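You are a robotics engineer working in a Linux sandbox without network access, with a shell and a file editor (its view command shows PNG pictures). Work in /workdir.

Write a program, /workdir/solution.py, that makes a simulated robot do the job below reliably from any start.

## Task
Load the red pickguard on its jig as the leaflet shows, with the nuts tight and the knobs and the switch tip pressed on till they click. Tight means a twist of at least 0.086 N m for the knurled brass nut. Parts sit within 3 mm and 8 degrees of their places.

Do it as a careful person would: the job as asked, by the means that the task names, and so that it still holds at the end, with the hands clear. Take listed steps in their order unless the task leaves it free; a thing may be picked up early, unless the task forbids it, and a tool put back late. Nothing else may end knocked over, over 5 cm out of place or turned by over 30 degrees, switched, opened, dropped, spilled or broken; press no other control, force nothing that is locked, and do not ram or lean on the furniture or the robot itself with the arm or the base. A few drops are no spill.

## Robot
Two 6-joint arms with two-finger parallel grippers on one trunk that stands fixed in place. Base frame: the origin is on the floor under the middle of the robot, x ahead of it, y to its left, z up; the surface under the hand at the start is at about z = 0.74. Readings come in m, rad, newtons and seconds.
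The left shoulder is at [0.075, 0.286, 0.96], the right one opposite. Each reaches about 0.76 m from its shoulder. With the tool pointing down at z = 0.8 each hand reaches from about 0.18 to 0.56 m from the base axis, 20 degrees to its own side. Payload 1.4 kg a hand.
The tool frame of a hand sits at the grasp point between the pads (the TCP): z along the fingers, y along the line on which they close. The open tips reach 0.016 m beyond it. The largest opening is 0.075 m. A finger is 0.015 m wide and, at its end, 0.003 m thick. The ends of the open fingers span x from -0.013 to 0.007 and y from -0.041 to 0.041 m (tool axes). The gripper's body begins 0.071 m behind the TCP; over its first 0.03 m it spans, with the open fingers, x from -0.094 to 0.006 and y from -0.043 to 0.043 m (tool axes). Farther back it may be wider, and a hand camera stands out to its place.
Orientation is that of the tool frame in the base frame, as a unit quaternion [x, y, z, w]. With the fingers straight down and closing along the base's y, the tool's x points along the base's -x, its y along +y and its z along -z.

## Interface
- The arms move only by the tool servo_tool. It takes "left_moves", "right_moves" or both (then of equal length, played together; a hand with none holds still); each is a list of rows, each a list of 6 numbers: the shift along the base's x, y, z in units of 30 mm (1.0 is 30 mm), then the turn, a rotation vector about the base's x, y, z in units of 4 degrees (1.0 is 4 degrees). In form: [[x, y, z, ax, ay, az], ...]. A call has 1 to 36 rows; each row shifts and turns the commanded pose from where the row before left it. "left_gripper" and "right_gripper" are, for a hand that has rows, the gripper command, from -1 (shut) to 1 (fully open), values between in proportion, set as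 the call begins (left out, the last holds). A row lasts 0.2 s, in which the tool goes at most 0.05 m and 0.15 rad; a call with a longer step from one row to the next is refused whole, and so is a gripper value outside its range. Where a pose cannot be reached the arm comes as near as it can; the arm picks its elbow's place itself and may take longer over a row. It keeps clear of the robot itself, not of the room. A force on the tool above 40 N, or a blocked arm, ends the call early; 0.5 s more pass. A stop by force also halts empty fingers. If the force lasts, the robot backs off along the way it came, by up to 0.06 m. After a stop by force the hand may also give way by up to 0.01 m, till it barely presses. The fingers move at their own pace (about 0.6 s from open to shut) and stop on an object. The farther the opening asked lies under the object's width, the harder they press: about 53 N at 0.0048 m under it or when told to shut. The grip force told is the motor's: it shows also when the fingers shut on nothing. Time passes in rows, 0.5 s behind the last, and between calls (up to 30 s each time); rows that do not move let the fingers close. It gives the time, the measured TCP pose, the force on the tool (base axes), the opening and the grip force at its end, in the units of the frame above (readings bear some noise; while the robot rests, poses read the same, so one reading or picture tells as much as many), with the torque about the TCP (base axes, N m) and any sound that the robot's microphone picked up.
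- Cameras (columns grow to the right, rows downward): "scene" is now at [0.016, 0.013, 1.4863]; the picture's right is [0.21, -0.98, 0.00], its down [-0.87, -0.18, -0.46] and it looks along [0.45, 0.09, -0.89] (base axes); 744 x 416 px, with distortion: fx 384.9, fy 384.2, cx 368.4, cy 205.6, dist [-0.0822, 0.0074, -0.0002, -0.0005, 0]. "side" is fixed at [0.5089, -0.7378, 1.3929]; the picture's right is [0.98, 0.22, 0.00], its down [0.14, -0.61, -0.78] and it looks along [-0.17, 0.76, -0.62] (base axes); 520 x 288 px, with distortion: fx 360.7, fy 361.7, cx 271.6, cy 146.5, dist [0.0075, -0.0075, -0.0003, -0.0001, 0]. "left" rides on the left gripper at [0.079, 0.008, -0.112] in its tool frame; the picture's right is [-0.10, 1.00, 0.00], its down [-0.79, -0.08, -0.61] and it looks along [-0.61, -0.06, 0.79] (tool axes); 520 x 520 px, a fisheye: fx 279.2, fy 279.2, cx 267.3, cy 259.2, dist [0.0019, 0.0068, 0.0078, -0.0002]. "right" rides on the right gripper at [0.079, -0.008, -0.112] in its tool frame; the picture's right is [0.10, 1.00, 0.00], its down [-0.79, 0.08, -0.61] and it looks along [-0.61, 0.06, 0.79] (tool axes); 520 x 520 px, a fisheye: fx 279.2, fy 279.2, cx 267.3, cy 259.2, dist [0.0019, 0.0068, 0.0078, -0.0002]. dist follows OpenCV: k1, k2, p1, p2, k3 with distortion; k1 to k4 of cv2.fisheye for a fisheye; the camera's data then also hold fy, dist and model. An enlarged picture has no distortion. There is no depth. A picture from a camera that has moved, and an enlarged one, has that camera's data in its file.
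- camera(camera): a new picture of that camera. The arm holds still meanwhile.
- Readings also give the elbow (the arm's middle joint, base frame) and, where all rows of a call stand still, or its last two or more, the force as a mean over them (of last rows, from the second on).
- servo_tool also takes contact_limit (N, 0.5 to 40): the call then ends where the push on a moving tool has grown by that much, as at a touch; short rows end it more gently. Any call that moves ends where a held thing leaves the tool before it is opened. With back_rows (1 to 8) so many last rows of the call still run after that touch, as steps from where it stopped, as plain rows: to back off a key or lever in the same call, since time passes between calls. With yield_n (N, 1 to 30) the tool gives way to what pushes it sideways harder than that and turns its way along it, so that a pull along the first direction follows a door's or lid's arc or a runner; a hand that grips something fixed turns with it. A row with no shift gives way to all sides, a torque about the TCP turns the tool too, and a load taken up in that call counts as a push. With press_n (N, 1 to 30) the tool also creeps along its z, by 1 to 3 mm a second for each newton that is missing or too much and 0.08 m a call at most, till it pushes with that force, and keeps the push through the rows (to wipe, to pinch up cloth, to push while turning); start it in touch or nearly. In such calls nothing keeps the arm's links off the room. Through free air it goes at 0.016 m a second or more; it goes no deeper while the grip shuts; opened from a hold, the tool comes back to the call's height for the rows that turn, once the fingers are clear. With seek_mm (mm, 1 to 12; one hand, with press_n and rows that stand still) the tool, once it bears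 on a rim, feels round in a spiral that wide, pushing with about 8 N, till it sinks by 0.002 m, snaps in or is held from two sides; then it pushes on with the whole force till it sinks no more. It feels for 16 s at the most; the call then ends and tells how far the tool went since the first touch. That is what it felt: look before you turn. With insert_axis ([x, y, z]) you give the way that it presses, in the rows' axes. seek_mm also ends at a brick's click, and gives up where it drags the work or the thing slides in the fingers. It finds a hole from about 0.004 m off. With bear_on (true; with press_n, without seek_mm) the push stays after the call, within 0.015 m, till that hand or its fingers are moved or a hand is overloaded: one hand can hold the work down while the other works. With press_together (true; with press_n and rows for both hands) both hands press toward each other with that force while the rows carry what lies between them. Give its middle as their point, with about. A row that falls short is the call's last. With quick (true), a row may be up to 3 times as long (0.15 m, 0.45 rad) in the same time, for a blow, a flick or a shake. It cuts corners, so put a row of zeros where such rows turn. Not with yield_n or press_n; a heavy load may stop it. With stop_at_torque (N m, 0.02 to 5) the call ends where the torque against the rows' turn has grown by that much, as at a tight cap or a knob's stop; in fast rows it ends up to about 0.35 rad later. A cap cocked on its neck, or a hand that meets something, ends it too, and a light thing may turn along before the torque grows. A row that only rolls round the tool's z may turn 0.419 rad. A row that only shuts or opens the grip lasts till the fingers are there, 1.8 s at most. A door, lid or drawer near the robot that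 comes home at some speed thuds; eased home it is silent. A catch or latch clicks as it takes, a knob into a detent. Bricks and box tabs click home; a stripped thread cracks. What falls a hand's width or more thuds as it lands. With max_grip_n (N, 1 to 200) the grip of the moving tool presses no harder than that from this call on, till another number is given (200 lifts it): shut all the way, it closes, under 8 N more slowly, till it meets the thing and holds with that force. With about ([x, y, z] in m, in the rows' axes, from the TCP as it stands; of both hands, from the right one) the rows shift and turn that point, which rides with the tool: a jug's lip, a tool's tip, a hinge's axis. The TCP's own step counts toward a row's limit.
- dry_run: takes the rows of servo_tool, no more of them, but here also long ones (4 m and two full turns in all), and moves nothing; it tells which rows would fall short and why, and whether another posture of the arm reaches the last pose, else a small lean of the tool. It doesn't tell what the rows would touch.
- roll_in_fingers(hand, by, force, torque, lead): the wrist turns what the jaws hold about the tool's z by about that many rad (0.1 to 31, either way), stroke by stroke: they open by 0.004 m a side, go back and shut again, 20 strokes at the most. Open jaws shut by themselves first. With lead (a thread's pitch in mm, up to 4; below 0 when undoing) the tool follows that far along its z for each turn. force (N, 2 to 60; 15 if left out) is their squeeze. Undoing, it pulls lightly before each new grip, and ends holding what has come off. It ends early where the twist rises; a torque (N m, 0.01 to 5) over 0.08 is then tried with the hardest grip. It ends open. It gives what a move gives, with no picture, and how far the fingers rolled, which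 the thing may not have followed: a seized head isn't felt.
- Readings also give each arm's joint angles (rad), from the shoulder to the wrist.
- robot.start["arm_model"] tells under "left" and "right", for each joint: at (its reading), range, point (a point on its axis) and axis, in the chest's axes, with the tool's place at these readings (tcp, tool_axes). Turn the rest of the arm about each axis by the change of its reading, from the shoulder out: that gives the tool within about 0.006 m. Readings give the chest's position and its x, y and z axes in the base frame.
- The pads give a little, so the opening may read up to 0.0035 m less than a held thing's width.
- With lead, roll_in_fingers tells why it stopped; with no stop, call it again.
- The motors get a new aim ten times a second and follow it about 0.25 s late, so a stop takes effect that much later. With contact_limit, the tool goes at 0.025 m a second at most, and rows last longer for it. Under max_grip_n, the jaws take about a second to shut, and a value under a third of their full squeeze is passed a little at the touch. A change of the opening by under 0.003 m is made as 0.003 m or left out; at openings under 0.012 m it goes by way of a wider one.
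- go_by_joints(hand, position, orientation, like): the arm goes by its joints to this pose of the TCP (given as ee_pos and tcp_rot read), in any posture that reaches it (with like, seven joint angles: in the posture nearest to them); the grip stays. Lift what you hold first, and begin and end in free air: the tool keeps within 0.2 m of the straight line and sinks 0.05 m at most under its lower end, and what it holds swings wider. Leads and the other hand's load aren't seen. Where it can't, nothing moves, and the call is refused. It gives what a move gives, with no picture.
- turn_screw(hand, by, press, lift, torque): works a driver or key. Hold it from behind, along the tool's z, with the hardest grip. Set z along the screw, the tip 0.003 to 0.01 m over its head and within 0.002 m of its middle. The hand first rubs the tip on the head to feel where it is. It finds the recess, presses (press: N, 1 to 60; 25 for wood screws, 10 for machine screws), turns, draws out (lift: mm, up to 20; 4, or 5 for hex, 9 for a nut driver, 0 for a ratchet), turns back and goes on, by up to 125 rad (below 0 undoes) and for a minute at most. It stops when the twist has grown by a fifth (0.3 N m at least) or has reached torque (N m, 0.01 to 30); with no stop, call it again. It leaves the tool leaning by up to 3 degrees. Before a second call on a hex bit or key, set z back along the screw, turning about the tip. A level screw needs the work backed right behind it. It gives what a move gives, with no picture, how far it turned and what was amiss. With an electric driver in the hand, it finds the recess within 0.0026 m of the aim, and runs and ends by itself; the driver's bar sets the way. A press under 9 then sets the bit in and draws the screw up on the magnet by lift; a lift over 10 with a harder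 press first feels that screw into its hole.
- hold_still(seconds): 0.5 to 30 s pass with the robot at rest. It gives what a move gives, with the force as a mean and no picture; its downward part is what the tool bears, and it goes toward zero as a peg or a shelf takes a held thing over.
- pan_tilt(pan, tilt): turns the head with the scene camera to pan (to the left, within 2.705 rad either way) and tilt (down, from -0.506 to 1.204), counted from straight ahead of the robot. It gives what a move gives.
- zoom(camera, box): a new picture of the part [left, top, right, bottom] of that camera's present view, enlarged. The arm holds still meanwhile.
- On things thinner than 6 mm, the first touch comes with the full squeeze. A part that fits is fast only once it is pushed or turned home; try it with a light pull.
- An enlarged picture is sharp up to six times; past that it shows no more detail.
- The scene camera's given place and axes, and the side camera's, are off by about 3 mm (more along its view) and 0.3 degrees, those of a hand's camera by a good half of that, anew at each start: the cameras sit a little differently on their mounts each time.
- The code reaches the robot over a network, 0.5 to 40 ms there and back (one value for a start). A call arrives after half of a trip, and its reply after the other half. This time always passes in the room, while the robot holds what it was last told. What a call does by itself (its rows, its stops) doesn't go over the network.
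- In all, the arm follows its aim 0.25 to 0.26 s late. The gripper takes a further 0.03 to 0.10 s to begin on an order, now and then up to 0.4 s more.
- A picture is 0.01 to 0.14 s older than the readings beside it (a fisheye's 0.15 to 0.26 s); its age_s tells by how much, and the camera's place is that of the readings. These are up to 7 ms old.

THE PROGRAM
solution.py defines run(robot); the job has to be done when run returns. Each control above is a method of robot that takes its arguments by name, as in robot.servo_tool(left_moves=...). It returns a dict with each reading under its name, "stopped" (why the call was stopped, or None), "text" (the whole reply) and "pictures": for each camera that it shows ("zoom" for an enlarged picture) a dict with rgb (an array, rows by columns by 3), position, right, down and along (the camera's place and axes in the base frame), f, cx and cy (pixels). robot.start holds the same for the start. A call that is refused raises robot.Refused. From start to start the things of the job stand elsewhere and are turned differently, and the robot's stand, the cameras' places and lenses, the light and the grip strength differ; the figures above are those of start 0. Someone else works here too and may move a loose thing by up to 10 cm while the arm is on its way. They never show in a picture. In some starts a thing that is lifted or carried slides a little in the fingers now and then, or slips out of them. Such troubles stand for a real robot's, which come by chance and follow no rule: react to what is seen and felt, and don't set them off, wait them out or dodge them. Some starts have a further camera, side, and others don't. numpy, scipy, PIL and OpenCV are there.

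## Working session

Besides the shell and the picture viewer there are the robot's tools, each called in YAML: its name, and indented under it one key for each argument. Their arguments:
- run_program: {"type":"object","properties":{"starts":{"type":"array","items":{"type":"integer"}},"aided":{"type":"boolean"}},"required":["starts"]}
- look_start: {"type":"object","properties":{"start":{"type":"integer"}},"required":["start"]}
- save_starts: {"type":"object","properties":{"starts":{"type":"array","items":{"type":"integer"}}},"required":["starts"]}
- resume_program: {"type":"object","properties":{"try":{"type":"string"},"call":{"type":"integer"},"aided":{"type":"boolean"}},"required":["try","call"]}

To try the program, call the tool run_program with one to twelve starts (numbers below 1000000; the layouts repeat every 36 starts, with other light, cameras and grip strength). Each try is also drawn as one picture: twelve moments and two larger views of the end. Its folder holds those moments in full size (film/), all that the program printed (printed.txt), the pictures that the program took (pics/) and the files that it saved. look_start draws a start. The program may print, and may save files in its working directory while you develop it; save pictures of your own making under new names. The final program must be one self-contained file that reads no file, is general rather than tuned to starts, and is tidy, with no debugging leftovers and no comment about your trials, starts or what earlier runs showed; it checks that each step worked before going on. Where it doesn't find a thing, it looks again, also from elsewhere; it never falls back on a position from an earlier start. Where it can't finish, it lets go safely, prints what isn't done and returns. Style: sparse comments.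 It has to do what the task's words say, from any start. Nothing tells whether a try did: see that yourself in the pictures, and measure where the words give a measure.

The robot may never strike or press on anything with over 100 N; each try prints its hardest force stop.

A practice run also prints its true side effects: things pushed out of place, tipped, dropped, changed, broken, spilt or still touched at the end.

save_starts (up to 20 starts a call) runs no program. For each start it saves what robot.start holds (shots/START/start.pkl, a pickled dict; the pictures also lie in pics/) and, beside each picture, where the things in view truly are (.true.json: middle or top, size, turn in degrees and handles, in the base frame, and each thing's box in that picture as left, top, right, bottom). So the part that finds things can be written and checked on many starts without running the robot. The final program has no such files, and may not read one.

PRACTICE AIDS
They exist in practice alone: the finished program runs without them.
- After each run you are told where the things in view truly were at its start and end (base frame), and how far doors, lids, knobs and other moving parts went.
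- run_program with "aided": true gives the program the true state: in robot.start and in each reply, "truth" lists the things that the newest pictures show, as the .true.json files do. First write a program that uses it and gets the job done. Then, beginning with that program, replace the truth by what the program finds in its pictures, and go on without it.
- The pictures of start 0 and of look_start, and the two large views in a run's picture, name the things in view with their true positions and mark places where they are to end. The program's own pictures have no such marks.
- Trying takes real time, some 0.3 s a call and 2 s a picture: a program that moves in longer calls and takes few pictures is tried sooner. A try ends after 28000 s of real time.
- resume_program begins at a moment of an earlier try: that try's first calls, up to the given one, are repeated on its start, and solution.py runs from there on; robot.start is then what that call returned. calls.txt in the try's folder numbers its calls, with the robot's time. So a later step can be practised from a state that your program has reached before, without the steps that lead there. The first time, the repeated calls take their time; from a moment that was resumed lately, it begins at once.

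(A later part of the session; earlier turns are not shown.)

View /workdir/pics/a.png

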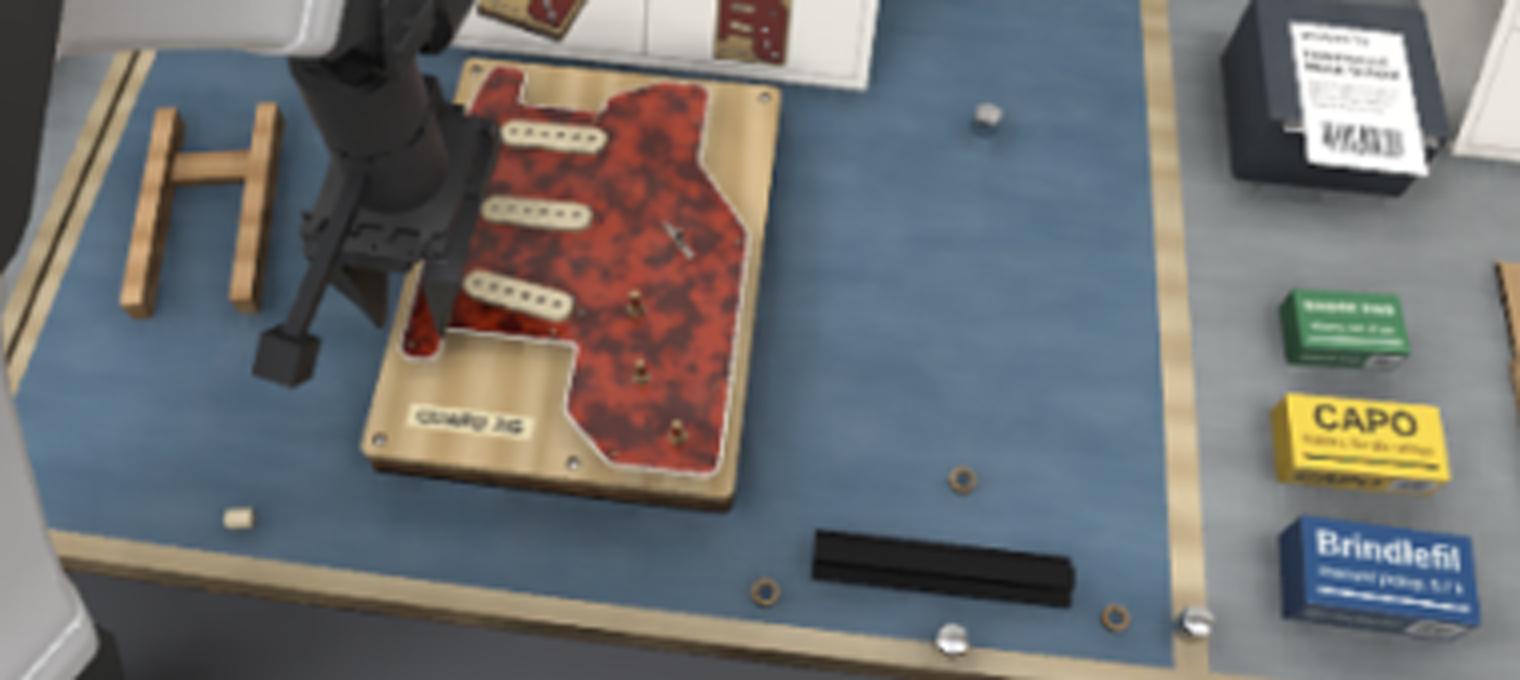

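```bash
cd /workdir/dev; ls -la; wc -l p*.py d_*.py; cat mk.sh; cat p0_kin.py p1_cam.py p2_shape.py
```

```text
total 796
drwxr-xr-x 2 agent agent   4096 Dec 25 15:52 .
drwxr-xr-x 7 agent agent   4096 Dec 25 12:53 ..
-rw-r--r-- 1 agent agent  85504 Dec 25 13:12 arm.pkl
-rw-r--r-- 1 agent agent   2069 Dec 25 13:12 armfit.py
-rw-r--r-- 1 agent agent   1551 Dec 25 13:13 armfit2.py
-rw-r--r-- 1 agent agent 117419 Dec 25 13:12 ba.pkl
-rw-r--r-- 1 agent agent   1483 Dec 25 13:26 ba_guard.py
-rw-r--r-- 1 agent agent   5123 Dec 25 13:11 ba_jig.py
-rw-r--r-- 1 agent agent   5515 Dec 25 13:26 ba_part.py
-rw-r--r-- 1 agent agent   4509 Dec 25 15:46 d_log.py
-rw-r--r-- 1 agent agent  16748 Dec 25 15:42 d_res.py
-rw-r--r-- 1 agent agent   1257 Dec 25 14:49 d_spy.py
-rw-r--r-- 1 agent agent    786 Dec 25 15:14 d_sw.py
-rw-r--r-- 1 agent agent   1950 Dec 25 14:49 d_truth.py
-rw-r--r-- 1 agent agent    437 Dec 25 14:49 d_x1.py
-rw-r--r-- 1 agent agent   1248 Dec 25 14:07 d_x2.py
-rw-r--r-- 1 agent agent   2110 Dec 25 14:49 d_x3.py
-rw-r--r-- 1 agent agent   2217 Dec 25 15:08 d_x4.py
-rw-r--r-- 1 agent agent   1310 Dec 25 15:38 d_x5.py
-rw-r--r-- 1 agent agent   1794 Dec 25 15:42 d_x6.py
-rw-r--r-- 1 agent agent   2317 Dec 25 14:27 fake.py
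-rw-r--r-- 1 agent agent   1249 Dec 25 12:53 kin0.py
-rw-r--r-- 1 agent agent    262 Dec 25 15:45 last.py
-rw-r--r-- 1 agent agent   1495 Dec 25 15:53 lf.py
-rw-r--r-- 1 agent agent  63127 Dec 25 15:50 lib.py
-rw-r--r-- 1 agent agent     41 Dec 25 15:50 lib.sh
-rw-r--r-- 1 agent agent   1698 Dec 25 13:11 logs.py
-rwxr-xr-x 1 agent agent    223 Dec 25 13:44 mk.sh
-rw-r--r-- 1 agent agent    961 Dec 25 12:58 mont.py
-rw-r--r-- 1 agent agent 157802 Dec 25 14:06 moves.pkl
-rw-r--r-- 1 agent agent   4719 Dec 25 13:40 p0_kin.py
-rw-r--r-- 1 agent agent   3377 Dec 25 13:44 p1_cam.py
-rw-r--r-- 1 agent agent   4843 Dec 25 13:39 p2_shape.py
-rw-r--r-- 1 agent agent   5884 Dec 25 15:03 p3_fit.py
-rw-r--r-- 1 agent agent   5645 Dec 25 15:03 p4_things.py
-rw-r--r-- 1 agent agent   2031 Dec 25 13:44 p5_find.py
-rw-r--r-- 1 agent agent  11825 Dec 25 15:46 p6_arm.py
-rw-r--r-- 1 agent agent   8757 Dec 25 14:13 p7_plan.py
-rw-r--r-- 1 agent agent  16046 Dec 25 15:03 p8_job.py
-rw-r--r-- 1 agent agent    812 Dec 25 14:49 res.py
-rw-r--r-- 1 agent agent  69542 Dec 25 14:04 sight.pkl
-rw-r--r-- 1 agent agent   1174 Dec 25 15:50 sv.py
-rw-r--r-- 1 agent agent    352 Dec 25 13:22 t1.py
-rw-r--r-- 1 agent agent    643 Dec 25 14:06 t10.py
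-rw-r--r-- 1 agent agent    471 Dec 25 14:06 t11.py
-rw-r--r-- 1 agent agent    853 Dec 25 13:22 t2.py
-rw-r--r-- 1 agent agent    652 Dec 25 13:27 t3.py
-rw-r--r-- 1 agent agent    724 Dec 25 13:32 t4.py
-rw-r--r-- 1 agent agent   1619 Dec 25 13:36 t5.py
-rw-r--r-- 1 agent agent    803 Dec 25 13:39 t6.py
-rw-r--r-- 1 agent agent   1724 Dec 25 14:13 t7.py
-rw-r--r-- 1 agent agent    560 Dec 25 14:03 t8.py
-rw-r--r-- 1 agent agent    251 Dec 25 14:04 t9.py
-rw-r--r-- 1 agent agent    489 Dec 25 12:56 t_kin.py
-rw-r--r-- 1 agent agent    834 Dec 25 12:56 x1.py
-rw-r--r-- 1 agent agent   1994 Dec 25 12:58 x2.py
-rw-r--r-- 1 agent agent   1188 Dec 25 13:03 x3.py
-rw-r--r-- 1 agent agent   2149 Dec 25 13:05 x4.py
-rw-r--r-- 1 agent agent   1815 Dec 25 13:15 x5.py
-rw-r--r-- 1 agent agent    850 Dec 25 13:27 x6.py
-rw-r--r-- 1 agent agent   1906 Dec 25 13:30 x7.py
-rw-r--r-- 1 agent agent   1061 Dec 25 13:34 x8.py
-rw-r--r-- 1 agent agent   2152 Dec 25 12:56 x_base.py
  139 p0_kin.py
   68 p1_cam.py
  128 p2_shape.py
  118 p3_fit.py
  107 p4_things.py
   48 p5_find.py
  235 p6_arm.py
  180 p7_plan.py
  310 p8_job.py
   78 d_log.py
   10 d_res.py
   19 d_spy.py
   11 d_sw.py
   26 d_truth.py
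   12 d_x1.py
   23 d_x2.py
   35 d_x3.py
   34 d_x4.py
   21 d_x5.py
   26 d_x6.py
 1628 total
#!/bin/bash
cd /workdir/dev; cat p0_kin.py p1_cam.py p2_shape.py p3_fit.py p4_things.py p5_find.py p6_arm.py p7_plan.py p8_job.py "$@" > ../solution.py; python -c "import ast;ast.parse(open('/workdir/solution.py').read())"
from collections import namedtuple

import numpy as np
import cv2
from scipy.optimize import least_squares
from scipy.spatial import ConvexHull
from scipy.spatial.transform import Rotation

PI = np.pi
SIDES = ("left", "right")
DOWN = np.diag([-1.0, 1.0, -1.0])


def rot(v):
    return Rotation.from_rotvec(np.array(v, float)).as_matrix()


def rotvec(R):
    return Rotation.from_matrix(R).as_rotvec()


def rot_z(a):
    c, s = np.cos(a), np.sin(a)
    return np.array([[c, -s, 0], [s, c, 0], [0, 0, 1.0]])


def rot_y(a):
    c, s = np.cos(a), np.sin(a)
    return np.array([[c, 0, s], [0, 1.0, 0], [-s, 0, c]])


def rot_x(a):
    c, s = np.cos(a), np.sin(a)
    return np.array([[1.0, 0, 0], [0, c, -s], [0, s, c]])


def pose(p=(0, 0, 0), R=None):
    T = np.eye(4)
    T[:3, 3] = p
    if R is not None:
        T[:3, :3] = R
    return T


def flat_pose(x, y, z, yaw):
    return pose((x, y, z), rot_z(yaw))


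def inv(T):
    return pose(-T[:3, :3].T @ T[:3, 3], T[:3, :3].T)


def apply(T, pts):
    return np.asarray(pts) @ T[:3, :3].T + T[:3, 3]


def shifted(T, d):
    return pose(T[:3, 3] + np.asarray(d), T[:3, :3])


def yaw_of(T):
    return np.arctan2(T[1, 0], T[0, 0])


def wrap(a, period=2 * PI):
    return (a + period / 2) % period - period / 2


def norm(v):
    return float(np.linalg.norm(v))


# Joint values used here: base yaw, shoulder, elbow, wrist pitch, wrist lean, wrist roll.
JOINT_LOW = np.array([-2.55, -1.535, 0.035, -1.535, -1.535, -2.059])
JOINT_HIGH = np.array([2.55, 2.059, 3.054, 1.535, 1.535, 2.059])
UPPER, FORE, FORE_BEND = 0.264, np.hypot(0.245, 0.06), np.arctan2(0.06, 0.245)
WRIST_DROP, WRIST_IN_TOOL = 0.074, np.array([-0.044, 0.0, -0.1663])
ARM_ROOT = {"left": np.array([0.06, 0.3, 0.96]), "right": np.array([0.06, -0.3, 0.96])}


def arm_points(side, q):
    """Shoulder, elbow, wrist pitch joint and wrist centre, and the tool's pose."""
    Z = rot_z(q[0])
    bend, pitch = q[1] + q[2] - PI / 2 - FORE_BEND, q[1] + q[2] + q[3] - PI
    shoulder = ARM_ROOT[side] + Z @ [0.02, 0, 0]
    elbow = shoulder + Z @ [UPPER * np.sin(q[1]), 0, UPPER * np.cos(q[1])]
    knuckle = elbow + Z @ [FORE * np.cos(bend), 0, -FORE * np.sin(bend)]
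    wrist = knuckle + Z @ rot_y(pitch) @ [0, 0, -WRIST_DROP]
    R = Z @ rot_y(pitch) @ rot_x(q[4]) @ rot_z(q[5]) @ DOWN
    return np.array([shoulder, elbow, knuckle, wrist]), pose(wrist - R @ WRIST_IN_TOOL, R)


def fk(side, q):
    return arm_points(side, q)[1]


def ik(side, T):
    """Joint values for one pose or a stack of poses; NaN where it is out of reach."""
    R = T[..., :3, :3]
    w = T[..., :3, 3] + R @ WRIST_IN_TOOL - ARM_ROOT[side]
    q1 = np.arctan2(w[..., 1], w[..., 0])
    c, s = np.cos(q1)[..., None], np.sin(q1)[..., None]
    M = R @ DOWN
    m0, m1, m2 = c * M[..., 0, :] + s * M[..., 1, :], c * M[..., 1, :] - s * M[..., 0, :], M[..., 2, :]
    pitch = np.arctan2(m0[..., 2], m2[..., 2])
    q5 = np.arcsin(np.clip(-m1[..., 2], -1, 1))
    q6 = np.arctan2(m1[..., 0], m1[..., 1])
    r = np.hypot(w[..., 0], w[..., 1]) - 0.02 + WRIST_DROP * np.sin(pitch)
    h = w[..., 2] + WRIST_DROP * np.cos(pitch)
    with np.errstate(invalid="ignore"):
        bend = np.arccos((r * r + h * h - UPPER ** 2 - FORE ** 2) / (2 * UPPER * FORE))
    q2 = np.arctan2(r, h) - np.arctan2(FORE * np.sin(bend), UPPER + FORE * np.cos(bend))
    q3 = bend + FORE_BEND
    return np.stack([q1, q2, q3, pitch + PI - q2 - q3, q5, q6], -1)


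def joint_margin(q):
    """Distance to the nearest joint stop or to the stretched elbow; -1 where out of reach."""
    m = np.minimum(q - JOINT_LOW, JOINT_HIGH - q).min(-1)
    return np.nan_to_num(np.minimum(m, 0.5 * (q[..., 2] - FORE_BEND - 0.2)), nan=-1.0)


def jacobian(side, q, point=(0, 0, 0)):
    """Motion of a point given in the tool's axes, and the tool's turn, for each joint."""
    (shoulder, elbow, knuckle, wrist), T = arm_points(side, q)
    Z = rot_z(q[0])
    axes = np.array([Z[:, 2], Z[:, 1], Z[:, 1], Z[:, 1], Z @ rot_y(q[1] + q[2] + q[3] - PI)[:, 0], -T[:3, 2]])
    origins = np.array([ARM_ROOT[side], shoulder, elbow, knuckle, wrist, wrist])
    return np.vstack([np.cross(axes, apply(T, point) - origins).T, axes.T])


def gravity_torque(side, q):
    (shoulder, elbow, knuckle, wrist), T = arm_points(side, q)
    centres = np.array([(shoulder + elbow) / 2, (elbow + knuckle) / 2, (knuckle + wrist) / 2, wrist,
                        apply(T, [-0.04, 0, -0.09])])
    weights = 9.81 * np.array([1.2, 1.0, 0.45, 0.4, 0.75])
    ahead = rot_z(q[0])[:, 0]
    pitching = [weights[k:] @ ((centres[k:] - joint) @ ahead) for k, joint in enumerate((shoulder, elbow, knuckle))]
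    return np.r_[0, pitching, -weights[4] * jacobian(side, q, [-0.04, 0, -0.09])[2, 4:]]


class View:
    """A picture with its lens and the camera's pose (x right, y down, z along the view)."""

    def __init__(self, data):
        self.rgb = np.ascontiguousarray(data["rgb"])
        self.h, self.w = self.rgb.shape[:2]
        axes = np.array([data["right"], data["down"], data["along"]], float).T
        self.T = pose(data["position"], Rotation.from_matrix(axes).as_matrix())
        self.f = np.array([data["f"], data.get("fy", data["f"])], float)
        self.c = np.array([data["cx"], data["cy"]], float)
        self.model = data.get("model")
        self.dist = np.array(data.get("dist", np.zeros(5)), float)
        self.tool = None

    def pixels(self, pts):
        """Pixels of points given in the camera's own axes."""
        k = self.dist
        if self.model == "fisheye":
            r = np.maximum(np.hypot(pts[..., 0], pts[..., 1]), 1e-9)
            t = np.arctan2(r, pts[..., 2])
            t2 = t * t
            xy = pts[..., :2] * (t * (1 + t2 * (k[0] + t2 * (k[1] + t2 * (k[2] + t2 * k[3])))) / r)[..., None]
        else:
            xy = pts[..., :2] / np.maximum(pts[..., 2:], 1e-3)
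            if self.model:
                r2 = np.minimum((xy * xy).sum(-1, keepdims=True), 3.0)
                xy = xy * (1 + r2 * (k[0] + r2 * k[1]))
        return xy * self.f + self.c

    def project(self, pts):
        return self.pixels(apply(inv(self.T), pts))

    def inside(self, uv, border=0):
        return ((uv[..., 0] >= border) & (uv[..., 0] <= self.w - 1 - border)
                & (uv[..., 1] >= border) & (uv[..., 1] <= self.h - 1 - border))

    def on_plane(self, uv, z):
        """Where the rays of these pixels of an enlarged picture meet a level plane."""
        xy = (np.asarray(uv, float) - self.c) / self.f
        rays = np.concatenate([xy, np.ones_like(xy[..., :1])], -1) @ self.T[:3, :3].T
        return self.T[:3, 3] + rays * ((z - self.T[2, 3]) / rays[..., 2:])

    def sample(self, uv, image=None):
        uv = np.asarray(uv, np.float32)
        grid = uv if uv.ndim == 3 else uv[None]
        out = cv2.remap(self.rgb if image is None else image, grid[..., 0], grid[..., 1],
                        cv2.INTER_LINEAR, borderMode=cv2.BORDER_REPLICATE)
        return out if uv.ndim == 3 else out[0]


def level_view(views, z, low, high, cell):
    """Pictures from one place joined into one that looks straight down on a part of the plane at z."""
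    eye = views[0].T[:3, 3]
    rows, columns = np.ceil((np.array(high) - low) / cell).astype(int)
    flat = View(dict(rgb=np.zeros((rows, columns, 3), np.uint8), position=eye, right=[0, -1, 0], down=[-1, 0, 0],
                     along=[0, 0, -1], f=(eye[2] - z) / cell, cx=(high[1] - eye[1]) / cell, cy=(high[0] - eye[0]) / cell))
    pts = flat.on_plane(np.stack(np.meshgrid(np.arange(columns), np.arange(rows)), -1), z).astype(np.float32)
    total, weights = np.zeros((rows, columns, 3), np.float32), np.zeros((rows, columns), np.float32)
    for view in views:
        uv = view.project(pts).astype(np.float32)
        weight = np.clip(np.minimum(uv, [view.w - 1, view.h - 1] - uv).min(-1), 0, 40).astype(np.float32) ** 2
        total += view.sample(uv) * weight[..., None]
        weights += weight
    flat.rgb, flat.covered = (total / np.maximum(weights, 1e-6)[..., None] + 0.5).astype(np.uint8), weights > 0
    flat.cell = cell
    return flat


MM = 0.001


def ring(r, n=24, centre=(0, 0), start=0.0):
    a = start + np.arange(n) * 2 * PI / n
    return np.c_[centre[0] + r * np.cos(a), centre[1] + r * np.sin(a)]


def rectangle(x0, x1, y0, y1):
    return np.array([[x0, y0], [x1, y0], [x1, y1], [x0, y1]], float)


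def box(length, width):
    return rectangle(-length / 2, length / 2, -width / 2, width / 2)


def stadium(length, width, n=10):
    a = np.linspace(-PI / 2, PI / 2, n + 1)
    end = np.c_[(length - width) / 2 + width / 2 * np.cos(a), width / 2 * np.sin(a)]
    return np.vstack([end, -end])


def tapered(half_length, half_width, straight, end):
    half = np.array([[straight, -half_width], [half_length, -end], [half_length, end], [straight, half_width]])
    return np.vstack([half, -half])


def placed(outline, x, y, degrees=0.0):
    return outline @ rot_z(np.radians(degrees))[:2, :2].T + [x, y]


def raised(outline, z):
    return np.c_[outline, np.full(len(outline), z)]


def loft(*levels):
    return np.array([raised(outline, z) for outline, z in levels])


def prism(outline, z0, z1):
    return loft((outline, z0), (outline, z1))


def lathe(*profile, n=28):
    return loft(*[(ring(r, n), z) for r, z in profile])


def unit(v):
    return v / np.linalg.norm(v, axis=-1, keepdims=True)


def line_samples(a, b, step, polarity, face1, face2, crease):
    """Rows of position, direction, polarity, the two faces' normals and a flag for sharp edges."""
    n = max(1, int(norm(b - a) / step + 0.437))
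    margin = 0.06 if n > 1 else 0.0
    return [np.r_[(a + (b - a) * s) * MM, unit(b - a), polarity, face1, face2, crease]
            for s in margin + (1 - 2 * margin) * (np.arange(n) + 0.5) / n]


def mark(outline, z, polarity=0, step=2.0, closed=True, face=(0, 0, 1)):
    """Edges of an anticlockwise outline on a level face; polarity +1 if it is brighter inside, -1 if darker."""
    pts = raised(outline, z)
    pairs = zip(pts, np.roll(pts, -1, 0) if closed else pts[1:])
    return np.array([row for a, b in pairs for row in line_samples(a, b, step, polarity * face[2], face, face, 1)])


def side_normals(body):
    return unit(np.cross(np.roll(body, -1, 1)[:-1] - body[:-1], body[1:] - body[:-1]))


def body_edges(body, step, creases):
    n = body.shape[1]
    faces = np.vstack([np.tile([0, 0, -1.0], (1, n, 1)), side_normals(body), np.tile([0, 0, 1.0], (1, n, 1))])
    rows = []
    for level, pts in enumerate(body):
        for i in range(n):
            pairs = [(pts[(i + 1) % n], faces[level, i], faces[level + 1, i])]
            if level + 1 < len(body):
                pairs.append((body[level + 1, i], faces[level + 1, i - 1], faces[level + 1, i]))
            for end, one, two in pairs:
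                rows += line_samples(pts[i], end, step, 0, one, two, creases and one @ two < 0.6)
    return np.array(rows)


class Solid:
    """A convex body as the planes round it, from its corners in mm."""

    def __init__(self, corners):
        self.corners = np.reshape(corners, (-1, 3)) * MM
        planes = np.unique(ConvexHull(self.corners).equations.round(7), axis=0)
        self.normals, self.offsets = planes[:, :3], -planes[:, 3]

    def distance(self, pts):
        return (pts @ self.normals.T - self.offsets).max(-1)

    def hides(self, eye, pts, grow=-0.00005):
        depth = self.offsets + grow - pts @ self.normals.T
        speed = (eye - pts) @ self.normals.T
        speed[np.abs(speed) < 1e-12] = 1e-12
        t = depth / speed
        return np.where(speed < 0, t, 0).max(1, initial=0) < np.where(speed > 0, t, 1).min(1, initial=1)


class Shape:
    """A thing's convex bodies with the edges that a camera can see on it; bulk only takes up room."""

    def __init__(self, bodies, marks=(), bulk=(), step=2.0, creases=True):
        self.solids = [Solid(body) for body in list(bodies) + list(bulk)]
        self.edges = np.vstack([body_edges(body, step, creases) for body in bodies] + list(marks))
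        self.corners = np.vstack([solid.corners for solid in self.solids])
        self.centre = (self.corners.min(0) + self.corners.max(0)) / 2
        self.radius = np.linalg.norm(self.corners - self.centre, axis=1).max()

    def hides(self, eye, pts, grow=-0.00005):
        hidden = np.zeros(len(pts), bool)
        near = np.linalg.norm(np.cross(unit(pts - eye), self.centre - eye), axis=1) < self.radius + 0.002
        if near.any():
            hidden[near] = np.any([solid.hides(eye, pts[near], grow) for solid in self.solids], 0)
        return hidden

    def shown(self, eye):
        """Which edge samples can be seen from this point in the shape's own axes."""
        e = self.edges
        one, two = (((eye - e[:, :3]) * e[:, k:k + 3]).sum(1) > 0 for k in (7, 10))
        keep = np.flatnonzero((one != two) | (one & (e[:, 13] > 0)))
        return keep[~self.hides(eye, e[keep, :3])]
```

```bash
cd /workdir/dev; cat p3_fit.py p4_things.py p5_find.py
```

```text
def tones(view, blur):
    """Smoothed brightness and two colour differences, on a scale where equal ratios count alike."""
    cache = view.__dict__.setdefault("tones", {})
    if blur not in cache:
        image = np.log(cv2.GaussianBlur(view.rgb.astype(np.float32), (0, 0), blur) + 25)
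        mix = np.array([[0.33, 0.42, 0.25], [0.8, 0, -0.8], [0.5, -1.0, 0.5]], np.float32)
        cache[blur] = cv2.transform(image, mix)
    return cache[blur]


def image_edges(view, C, samples):
    """Pixels and inward image normals of edge samples whose frame lies at C in the camera's."""
    uv = view.pixels(apply(C, samples[:, :3]))
    along = view.pixels(apply(C, samples[:, :3] + 1e-4 * samples[:, 3:6])) - uv
    along /= np.maximum(np.linalg.norm(along, axis=1, keepdims=True), 1e-9)
    return uv, np.c_[along[:, 1], -along[:, 0]]


def contrast(gradient, polarity):
    plain = np.sqrt((gradient ** 2).sum(-1))
    return np.where(polarity == 0, plain, np.maximum(gradient[..., 0] * polarity, 0))


def find_edges(view, uv, normal, polarity, reach):
    """How far along each normal the best edge lies, and its strength from 0 to 1."""
    step = max(1.0, reach / 10)
    blur = 0.7 if step < 1.3 else 1.5 if step < 2.6 else 3.0
    offsets = np.arange(-np.ceil(reach / step) - 2, np.ceil(reach / step) + 3) * step
    line = uv[:, None] + normal[:, None] * offsets[:, None]
    side = normal[:, None, ::-1] * [1.2, -1.2] * step
    profile = sum(view.sample(line + k * side, tones(view, blur)) for k in (-1, 0, 1)) / 3
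    response = contrast(profile[:, 2:] - profile[:, :-2], polarity[:, None])
    left, middle, right = response[:, :-2], response[:, 1:-1], response[:, 2:]
    strength = middle / (middle + 0.08)
    merit = strength * np.exp(-0.7 * (offsets[2:-2] / reach) ** 2) * ((middle >= left) & (middle > right))
    rows, best = np.arange(len(uv)), merit.argmax(1)
    a, b, c = left[rows, best], middle[rows, best], right[rows, best]
    fraction = np.clip(0.5 * (a - c) / np.minimum(a - 2 * b + c, -1e-6), -0.5, 0.5)
    return offsets[2:-2][best] + fraction * step, strength[rows, best] * (merit[rows, best] > 0)


def nudge(x):
    return pose(x[:3], rot(x[3:]))


def difference(A, B):
    """The small motion, in A's axes, that leads from A to B."""
    D = inv(A) @ B
    return np.r_[D[:3, 3], rotvec(D[:3, :3])]


Fit = namedtuple("Fit", "pose support count info")


def fit_pose(views, edges, start, prior, sigma, reaches=(10, 6, 4, 2.5, 2.5), scatter=3.0):
    """Moves a pose till its edges lie on those in the pictures, held near prior by sigma.

    edges(view, pose) gives the samples that can be seen; sigma is in the prior's axes."""
    T = start
    stiffness = np.diag(1 / np.array(sigma, float) ** 2) if np.ndim(sigma) == 1 else sigma
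    support, count, info = 0.0, 0, np.zeros((6, 6))
    for reach in reaches:
        found = []
        for view in views:
            samples = edges(view, T)
            uv, normal = image_edges(view, inv(view.T) @ T, samples)
            keep = view.inside(uv, 3)
            if keep.sum() > 3:
                samples, uv, normal = samples[keep], uv[keep], normal[keep]
                offset, strength = find_edges(view, uv, normal, samples[:, 6], reach)
                C = inv(view.T) @ T
                slopes = [((view.pixels(apply(C @ nudge(d), samples[:, :3])) - uv) * normal).sum(1) / 1e-5
                          for d in np.eye(6) * 1e-5]
                found.append(np.column_stack([offset, strength] + slopes))
        if not found:
            break
        found = np.vstack(found)
        offset, strength, J = found[:, 0], found[:, 1], found[:, 2:]
        pull, x = difference(T, prior), np.zeros(6)
        for width in reach * np.array([1.0, 0.6, 0.4, 0.3, 0.25, 0.25]):
            weight = strength ** 2 / (1 + ((offset - J @ x) / width) ** 2) ** 2 / (scatter * reach * 0.15) ** 2
            info = (J * weight[:, None]).T @ J
            x = np.linalg.solve(info + stiffness, J.T @ (weight * offset) + stiffness @ pull)
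        T = T @ nudge(x)
        fair = np.maximum(1.0, 0.00025 * np.linalg.norm(J[:, :3], axis=1))
        support, count = float(np.mean(strength * np.exp(-0.5 * ((offset - J @ x) / fair) ** 2))), len(found)
    return Fit(T, support, count, info)


def edge_maps(view, cell):
    """Coarse maps of edge strength for 16 directions: unsigned ones, then signed ones."""
    cache = view.__dict__.setdefault("maps", {})
    if cell not in cache:
        small = cv2.resize(tones(view, 0.7), None, fx=1 / cell, fy=1 / cell, interpolation=cv2.INTER_AREA)
        gx, gy = (cv2.Sobel(small, cv2.CV_32F, *d, scale=0.25) for d in ((1, 0), (0, 1)))
        along = [gx * np.cos(a) + gy * np.sin(a) for a in np.arange(16) * PI / 8]
        plain = [np.sqrt((g ** 2).sum(-1)) for g in along[:8]]
        maps = [plain[i] - 0.7 * plain[(i + 4) % 8] for i in range(8)] * 2
        maps += [g[..., 0] - 0.7 * np.abs(along[(i + 4) % 16][..., 0]) for i, g in enumerate(along)]
        maps = np.maximum(np.array(maps, np.float32), 0)
        cache[cell] = maps / (maps + 0.1)
    return cache[cell]


def shift_scores(view, T, samples, cell, span):
    """How well the edges match when their image is shifted by up to span cells."""
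    uv, normal = image_edges(view, inv(view.T) @ T, samples)
    maps = edge_maps(view, cell)
    layer = np.round(np.arctan2(normal[:, 1], normal[:, 0]) * 8 / PI + 8 * (samples[:, 6] < 0)).astype(int) % 16
    layer += 16 * (samples[:, 6] != 0)
    total, size = np.zeros((2 * span + 1,) * 2, np.float32), 2 * span + 1
    for k, (u, v) in zip(layer, np.round((uv + 0.5) / cell - 0.5).astype(int) - span):
        u0, v0 = max(u, 0), max(v, 0)
        patch = maps[k, v0:max(v + size, 0), u0:max(u + size, 0)]
        total[v0 - v:v0 - v + patch.shape[0], u0 - u:u0 - u + patch.shape[1]] += patch
    return total / max(len(samples), 1)


TABLE, JIG_TOP = 0.74, 0.77
POLES = (np.arange(6) - 2.5) * 10.35
COIL_SPOTS = [(82, 34, 90), (22, 34, 90), (-38, 34, 80)]
POT_SPOTS = [(-38, -39, -90), (-83, -49, -90), (-118, -75, -90)]
SWITCH_SPOT = (14, -58, 40)
PEGS = [(116, 78), (120, -46), (-30, -84), (-70, 88)]
GUARD_FACE = np.array([
    [136.8, 87.7], [80.5, 99.3], [-85.7, 99.3], [-85.7, 75.8], [-64, 75.8], [-64, -7.2], [-108.8, -7.2],
    [-138.2, -38.6], [-138.2, -100.5], [24.5, -100.5], [74.6, -62.4], [136.8, -62.4], [136.8, -30.2],
    [119.4, 4.8], [107.1, 4.8], [107.1, 63.9], [136.8, 63.9]])


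def jig_shape():
    marks = [mark(box(296, 220), 0, 1, 6.0), mark(rectangle(-127, -113, 11.3, 86.6), 0, 0, 5.0)]
    marks += [mark(placed(tapered(42.5, 11, 27.1, 4.3), *spot), 0, -1, 3.0) for spot in COIL_SPOTS]
    for spot in POT_SPOTS:
        marks += [mark(placed(ring(12.9, 12)[2:11], *spot), 0, -1, 3.0, closed=False),
                  mark(placed(rectangle(10, 19, -9.5, 9.5), *spot), 0, -1, 3.0, closed=False)]
    marks += [mark(placed(box(40.8, 12.8), *SWITCH_SPOT), 0, -1, 3.0)] + [mark(ring(7, 16, peg), 5) for peg in PEGS]
    return Shape([], marks, bulk=[prism(box(296, 220), -30, 0)] + [prism(ring(7, 12, peg), 0, 5) for peg in PEGS])


def guard_shape():
    marks = [mark(GUARD_FACE, 2.3, -1, 4.0), mark(placed(box(30, 4.4), *SWITCH_SPOT), 2.3)]
    marks += [mark(placed(stadium(71.8, 19.6, 6), *spot), 2.3, 0, 3.0) for spot in COIL_SPOTS]
    marks += [mark(ring(5.1, 12, spot[:2]), 2.3) for spot in POT_SPOTS]
    pieces = [[0, 1, 2, 3, 16], [4, 5, 14, 15], [5, 6, 7, 8, 9, 10], [5, 10, 11, 12, 13]]
    return Shape([], marks, bulk=[prism(GUARD_FACE[piece], 0, 2.3) for piece in pieces])


# A grip: directions of closing in degrees, width, height of the fingertips, and places along the part, in mm.
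Grip = namedtuple("Grip", "directions width tips places cost", defaults=(((0, 0),), 0.0))
Kind = namedtuple("Kind", "name shape period grips")
ROUND, ACROSS, LENGTHWISE = tuple(range(0, 360, 15)), (90, 270), (0, 180)
ALONG = ((0, 0), (-10, 0), (10, 0))

JIG = Kind("jig", jig_shape(), 2 * PI, ())
GUARD = Kind("pickguard", guard_shape(), 2 * PI, [Grip(ACROSS, 25.5, -3, ((-76.5, 87.5),))])
COIL = Kind("coil", Shape(
    [prism(tapered(42, 10.5, 27, 4.2), 0, 2.5), prism(stadium(64.4, 13.3), 2.5, 16), prism(stadium(65.8, 14.8), 16, 17.8)],
    [mark(ring(2.6, 10, (x, 0)), 19.1, 1) for x in POLES], creases=False),
    PI, [Grip(ACROSS, 14.8, 10, ALONG), Grip(LENGTHWISE, 65.8, 10, cost=0.3)])
COVER = Kind("cover", Shape([prism(stadium(70, 18.2), 0, 17.5)], [mark(ring(2.6, 10, (x, 0)), 17.9, -1) for x in POLES]),
             PI, [Grip(ACROSS, 18.2, 7, ALONG), Grip(LENGTHWISE, 70, 8, cost=0.7)])
POT = Kind("pot", Shape(
    [lathe((12, 0), (12, 10.2)), lathe((11.8, 10.2), (11.8, 12.3)), prism(rectangle(6, 18.5, -9.1, 9.1), 9, 10.2),
     lathe((4.75, 12.3), (4.75, 21), n=16), lathe((3, 21), (3, 34.6), (2.2, 35.6), n=12)]),
    2 * PI, [Grip(ROUND, 9.5, 14.8)])
SWITCH = Kind("switch", Shape(
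    [prism(box(39.6, 11.6), 4, 19.5), prism(box(39.6, 11.6), 19.5, 28.7), prism(box(50, 11.9), 28.7, 30),
     prism(box(6.7, 2.2), 30, 37), lathe((1.45, 37), (1.45, 45.3), (0.5, 46.3), n=10)], bulk=[prism(box(38, 10), 0, 4)]),
    PI, [Grip(ACROSS, 11.8, 24, ALONG), Grip(LENGTHWISE, 50, 25, cost=0.5)])
NUT = Kind("nut", Shape([lathe((7.5, 0), (7.5, 4.4), (7.0, 5))], [mark(ring(4.9, 16), 5), mark(ring(7.0, 28), 5)]),
           0, [Grip(ROUND, 15, 0.6)])
KNOB = Kind("knob", Shape([lathe((9.5, 0), (9.5, 15.5), (8.25, 17.3), (4, 18.7))],
                          [mark(ring(9.5, 28), 15.5), mark(ring(8.25, 28), 17.3)]), 0, [Grip(ROUND, 19, 4)])
TIP = Kind("switch tip", Shape([lathe((5.5, 0), (5.5, 11.9), (4.8, 13.5), (2.5, 14.7), n=20)],
                               [mark(ring(2.4, 10), 0, face=(0, 0, -1))], step=1.5), 0, [Grip(ROUND, 11, 3)])


class Thing:
    def __init__(self, kind, T):
        self.kind, self.shape, self.pose = kind, kind.shape, T

    def centre(self):
        return apply(self.pose, self.shape.centre)


FINGER_SIDE = np.array([[7, 16], [-3, 16], [-55, -36], [-94, -48], [-94, -71], [7, -71]], float)


def finger_thickness(x, z):
    return np.interp(16 - z, [0, 25, 60, 87], [3, 8, 27, 27])


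def finger_solid():
    inner = [[x, 0, z] for x, z in FINGER_SIDE[[0, 1, 2, 5]]] + [[-55, 0, -71]]
    return Solid(inner + [[7, 3, 16], [-3, 3, 16], [7, 30, -45], [-55, 22, -45], [7, 30, -71]])


FINGER = finger_solid()
PALM = Solid(prism(rectangle(-96, 8, -65, 65), -220, -64))


def hand_hides(eye, pts, opening):
    """Which points, in the tool's axes, lie behind the fingers or the palm."""
    hidden = PALM.hides(eye, pts, 0.002)
    for flip in ([1, 1, 1], [1, -1, 1]):
        shift = [0, opening / 2, 0]
        hidden |= FINGER.hides(eye * flip - shift, pts * flip - shift, 0.0012)
    return hidden


def hand_points():
    """Points on the hand in mm, and for each how far it moves with the opening."""
    rim = np.vstack([np.linspace(a, b, n, endpoint=False) for a, b, n in zip(
        FINGER_SIDE, np.roll(FINGER_SIDE, -1, 0), (3, 9, 4, 2, 4, 1))] + [[[7, z] for z in (-45, -30, -15, -5, 3, 9, 13)]])
    fingers = [[x, s * y, z, s / 2] for x, z in rim for s in (1, -1) for y in (0, finger_thickness(x, z))]
    body = [[x, y, z, 0] for x in (-94, -60, -27, 6) for y in (-43, -15, 15, 43) for z in (-71, -101)]
    body += [[x, y, z, 0] for z, r in ((-125, 32), (-165, 42), (-205, 45)) for x, y in ring(r, 8, (-44, 0))]
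    body += [[x, y, z, 0] for x in (64, 94) for y in (-22, 0, 22) for z in (-103, -133)] + [[35, 0, -115, 0]]
    return np.array(fingers + body, float)


HAND = hand_points()


def visible_edges(view, thing, T, others):
    """The thing's edge samples at pose T that neither the other things nor the hand hide."""
    eye = view.T[:3, 3]
    edges = thing.shape.edges[thing.shape.shown(apply(inv(T), eye))]
    edges = edges[view.inside(view.project(apply(T, edges[:, :3])), -30)]
    pts = apply(T, edges[:, :3])
    hidden = np.zeros(len(pts), bool)
    for other in others:
        if other is not thing:
            back = inv(other.pose)
            hidden |= other.shape.hides(apply(back, eye), apply(back, pts), -0.0003 if other.kind is JIG else -0.00005)
    if view.tool is not None:
        back = inv(view.tool)
        hidden |= hand_hides(apply(back, eye), apply(back, pts), view.width)
    return edges[~hidden]


def carried(edges, T):
    return np.c_[apply(T, edges[:, :3]), edges[:, 3:6] @ T[:3, :3].T, edges[:, 6]]


def best_shift(view, poses, edges, reach, cell=3):
    """The best match of one of these poses, slid along its level by up to reach; with its score."""
    best = (-1.0, None)
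    for T in poses:
        samples = edges(view, T)
        if len(samples) < 8:
            continue
        middle = apply(T, samples[:, :3].mean(0))
        span = int(reach * view.f[0] / norm(middle - view.T[:3, 3]) / cell) + 1
        scores = cv2.GaussianBlur(shift_scores(view, T, samples[::1 + len(samples) // 250], cell, span), (0, 0), 0.7)
        row, column = np.unravel_index(scores.argmax(), scores.shape)
        if scores[row, column] > best[0]:
            there = view.on_plane(view.project(middle) + cell * np.array([column - span, row - span]), middle[2])
            best = (float(scores[row, column]), shifted(T, there - middle))
    return best


def turned(T, angle, about):
    return pose(about, rot_z(angle)) @ pose(-np.asarray(about)) @ T


def world_prior(T, shift, turn):
    """Stiffness in a pose's own axes for errors of these sizes along and about the base's."""
    R = np.kron(np.eye(2), T[:3, :3])
    return R.T @ np.diag(1 / np.r_[shift, turn] ** 2) @ R
```

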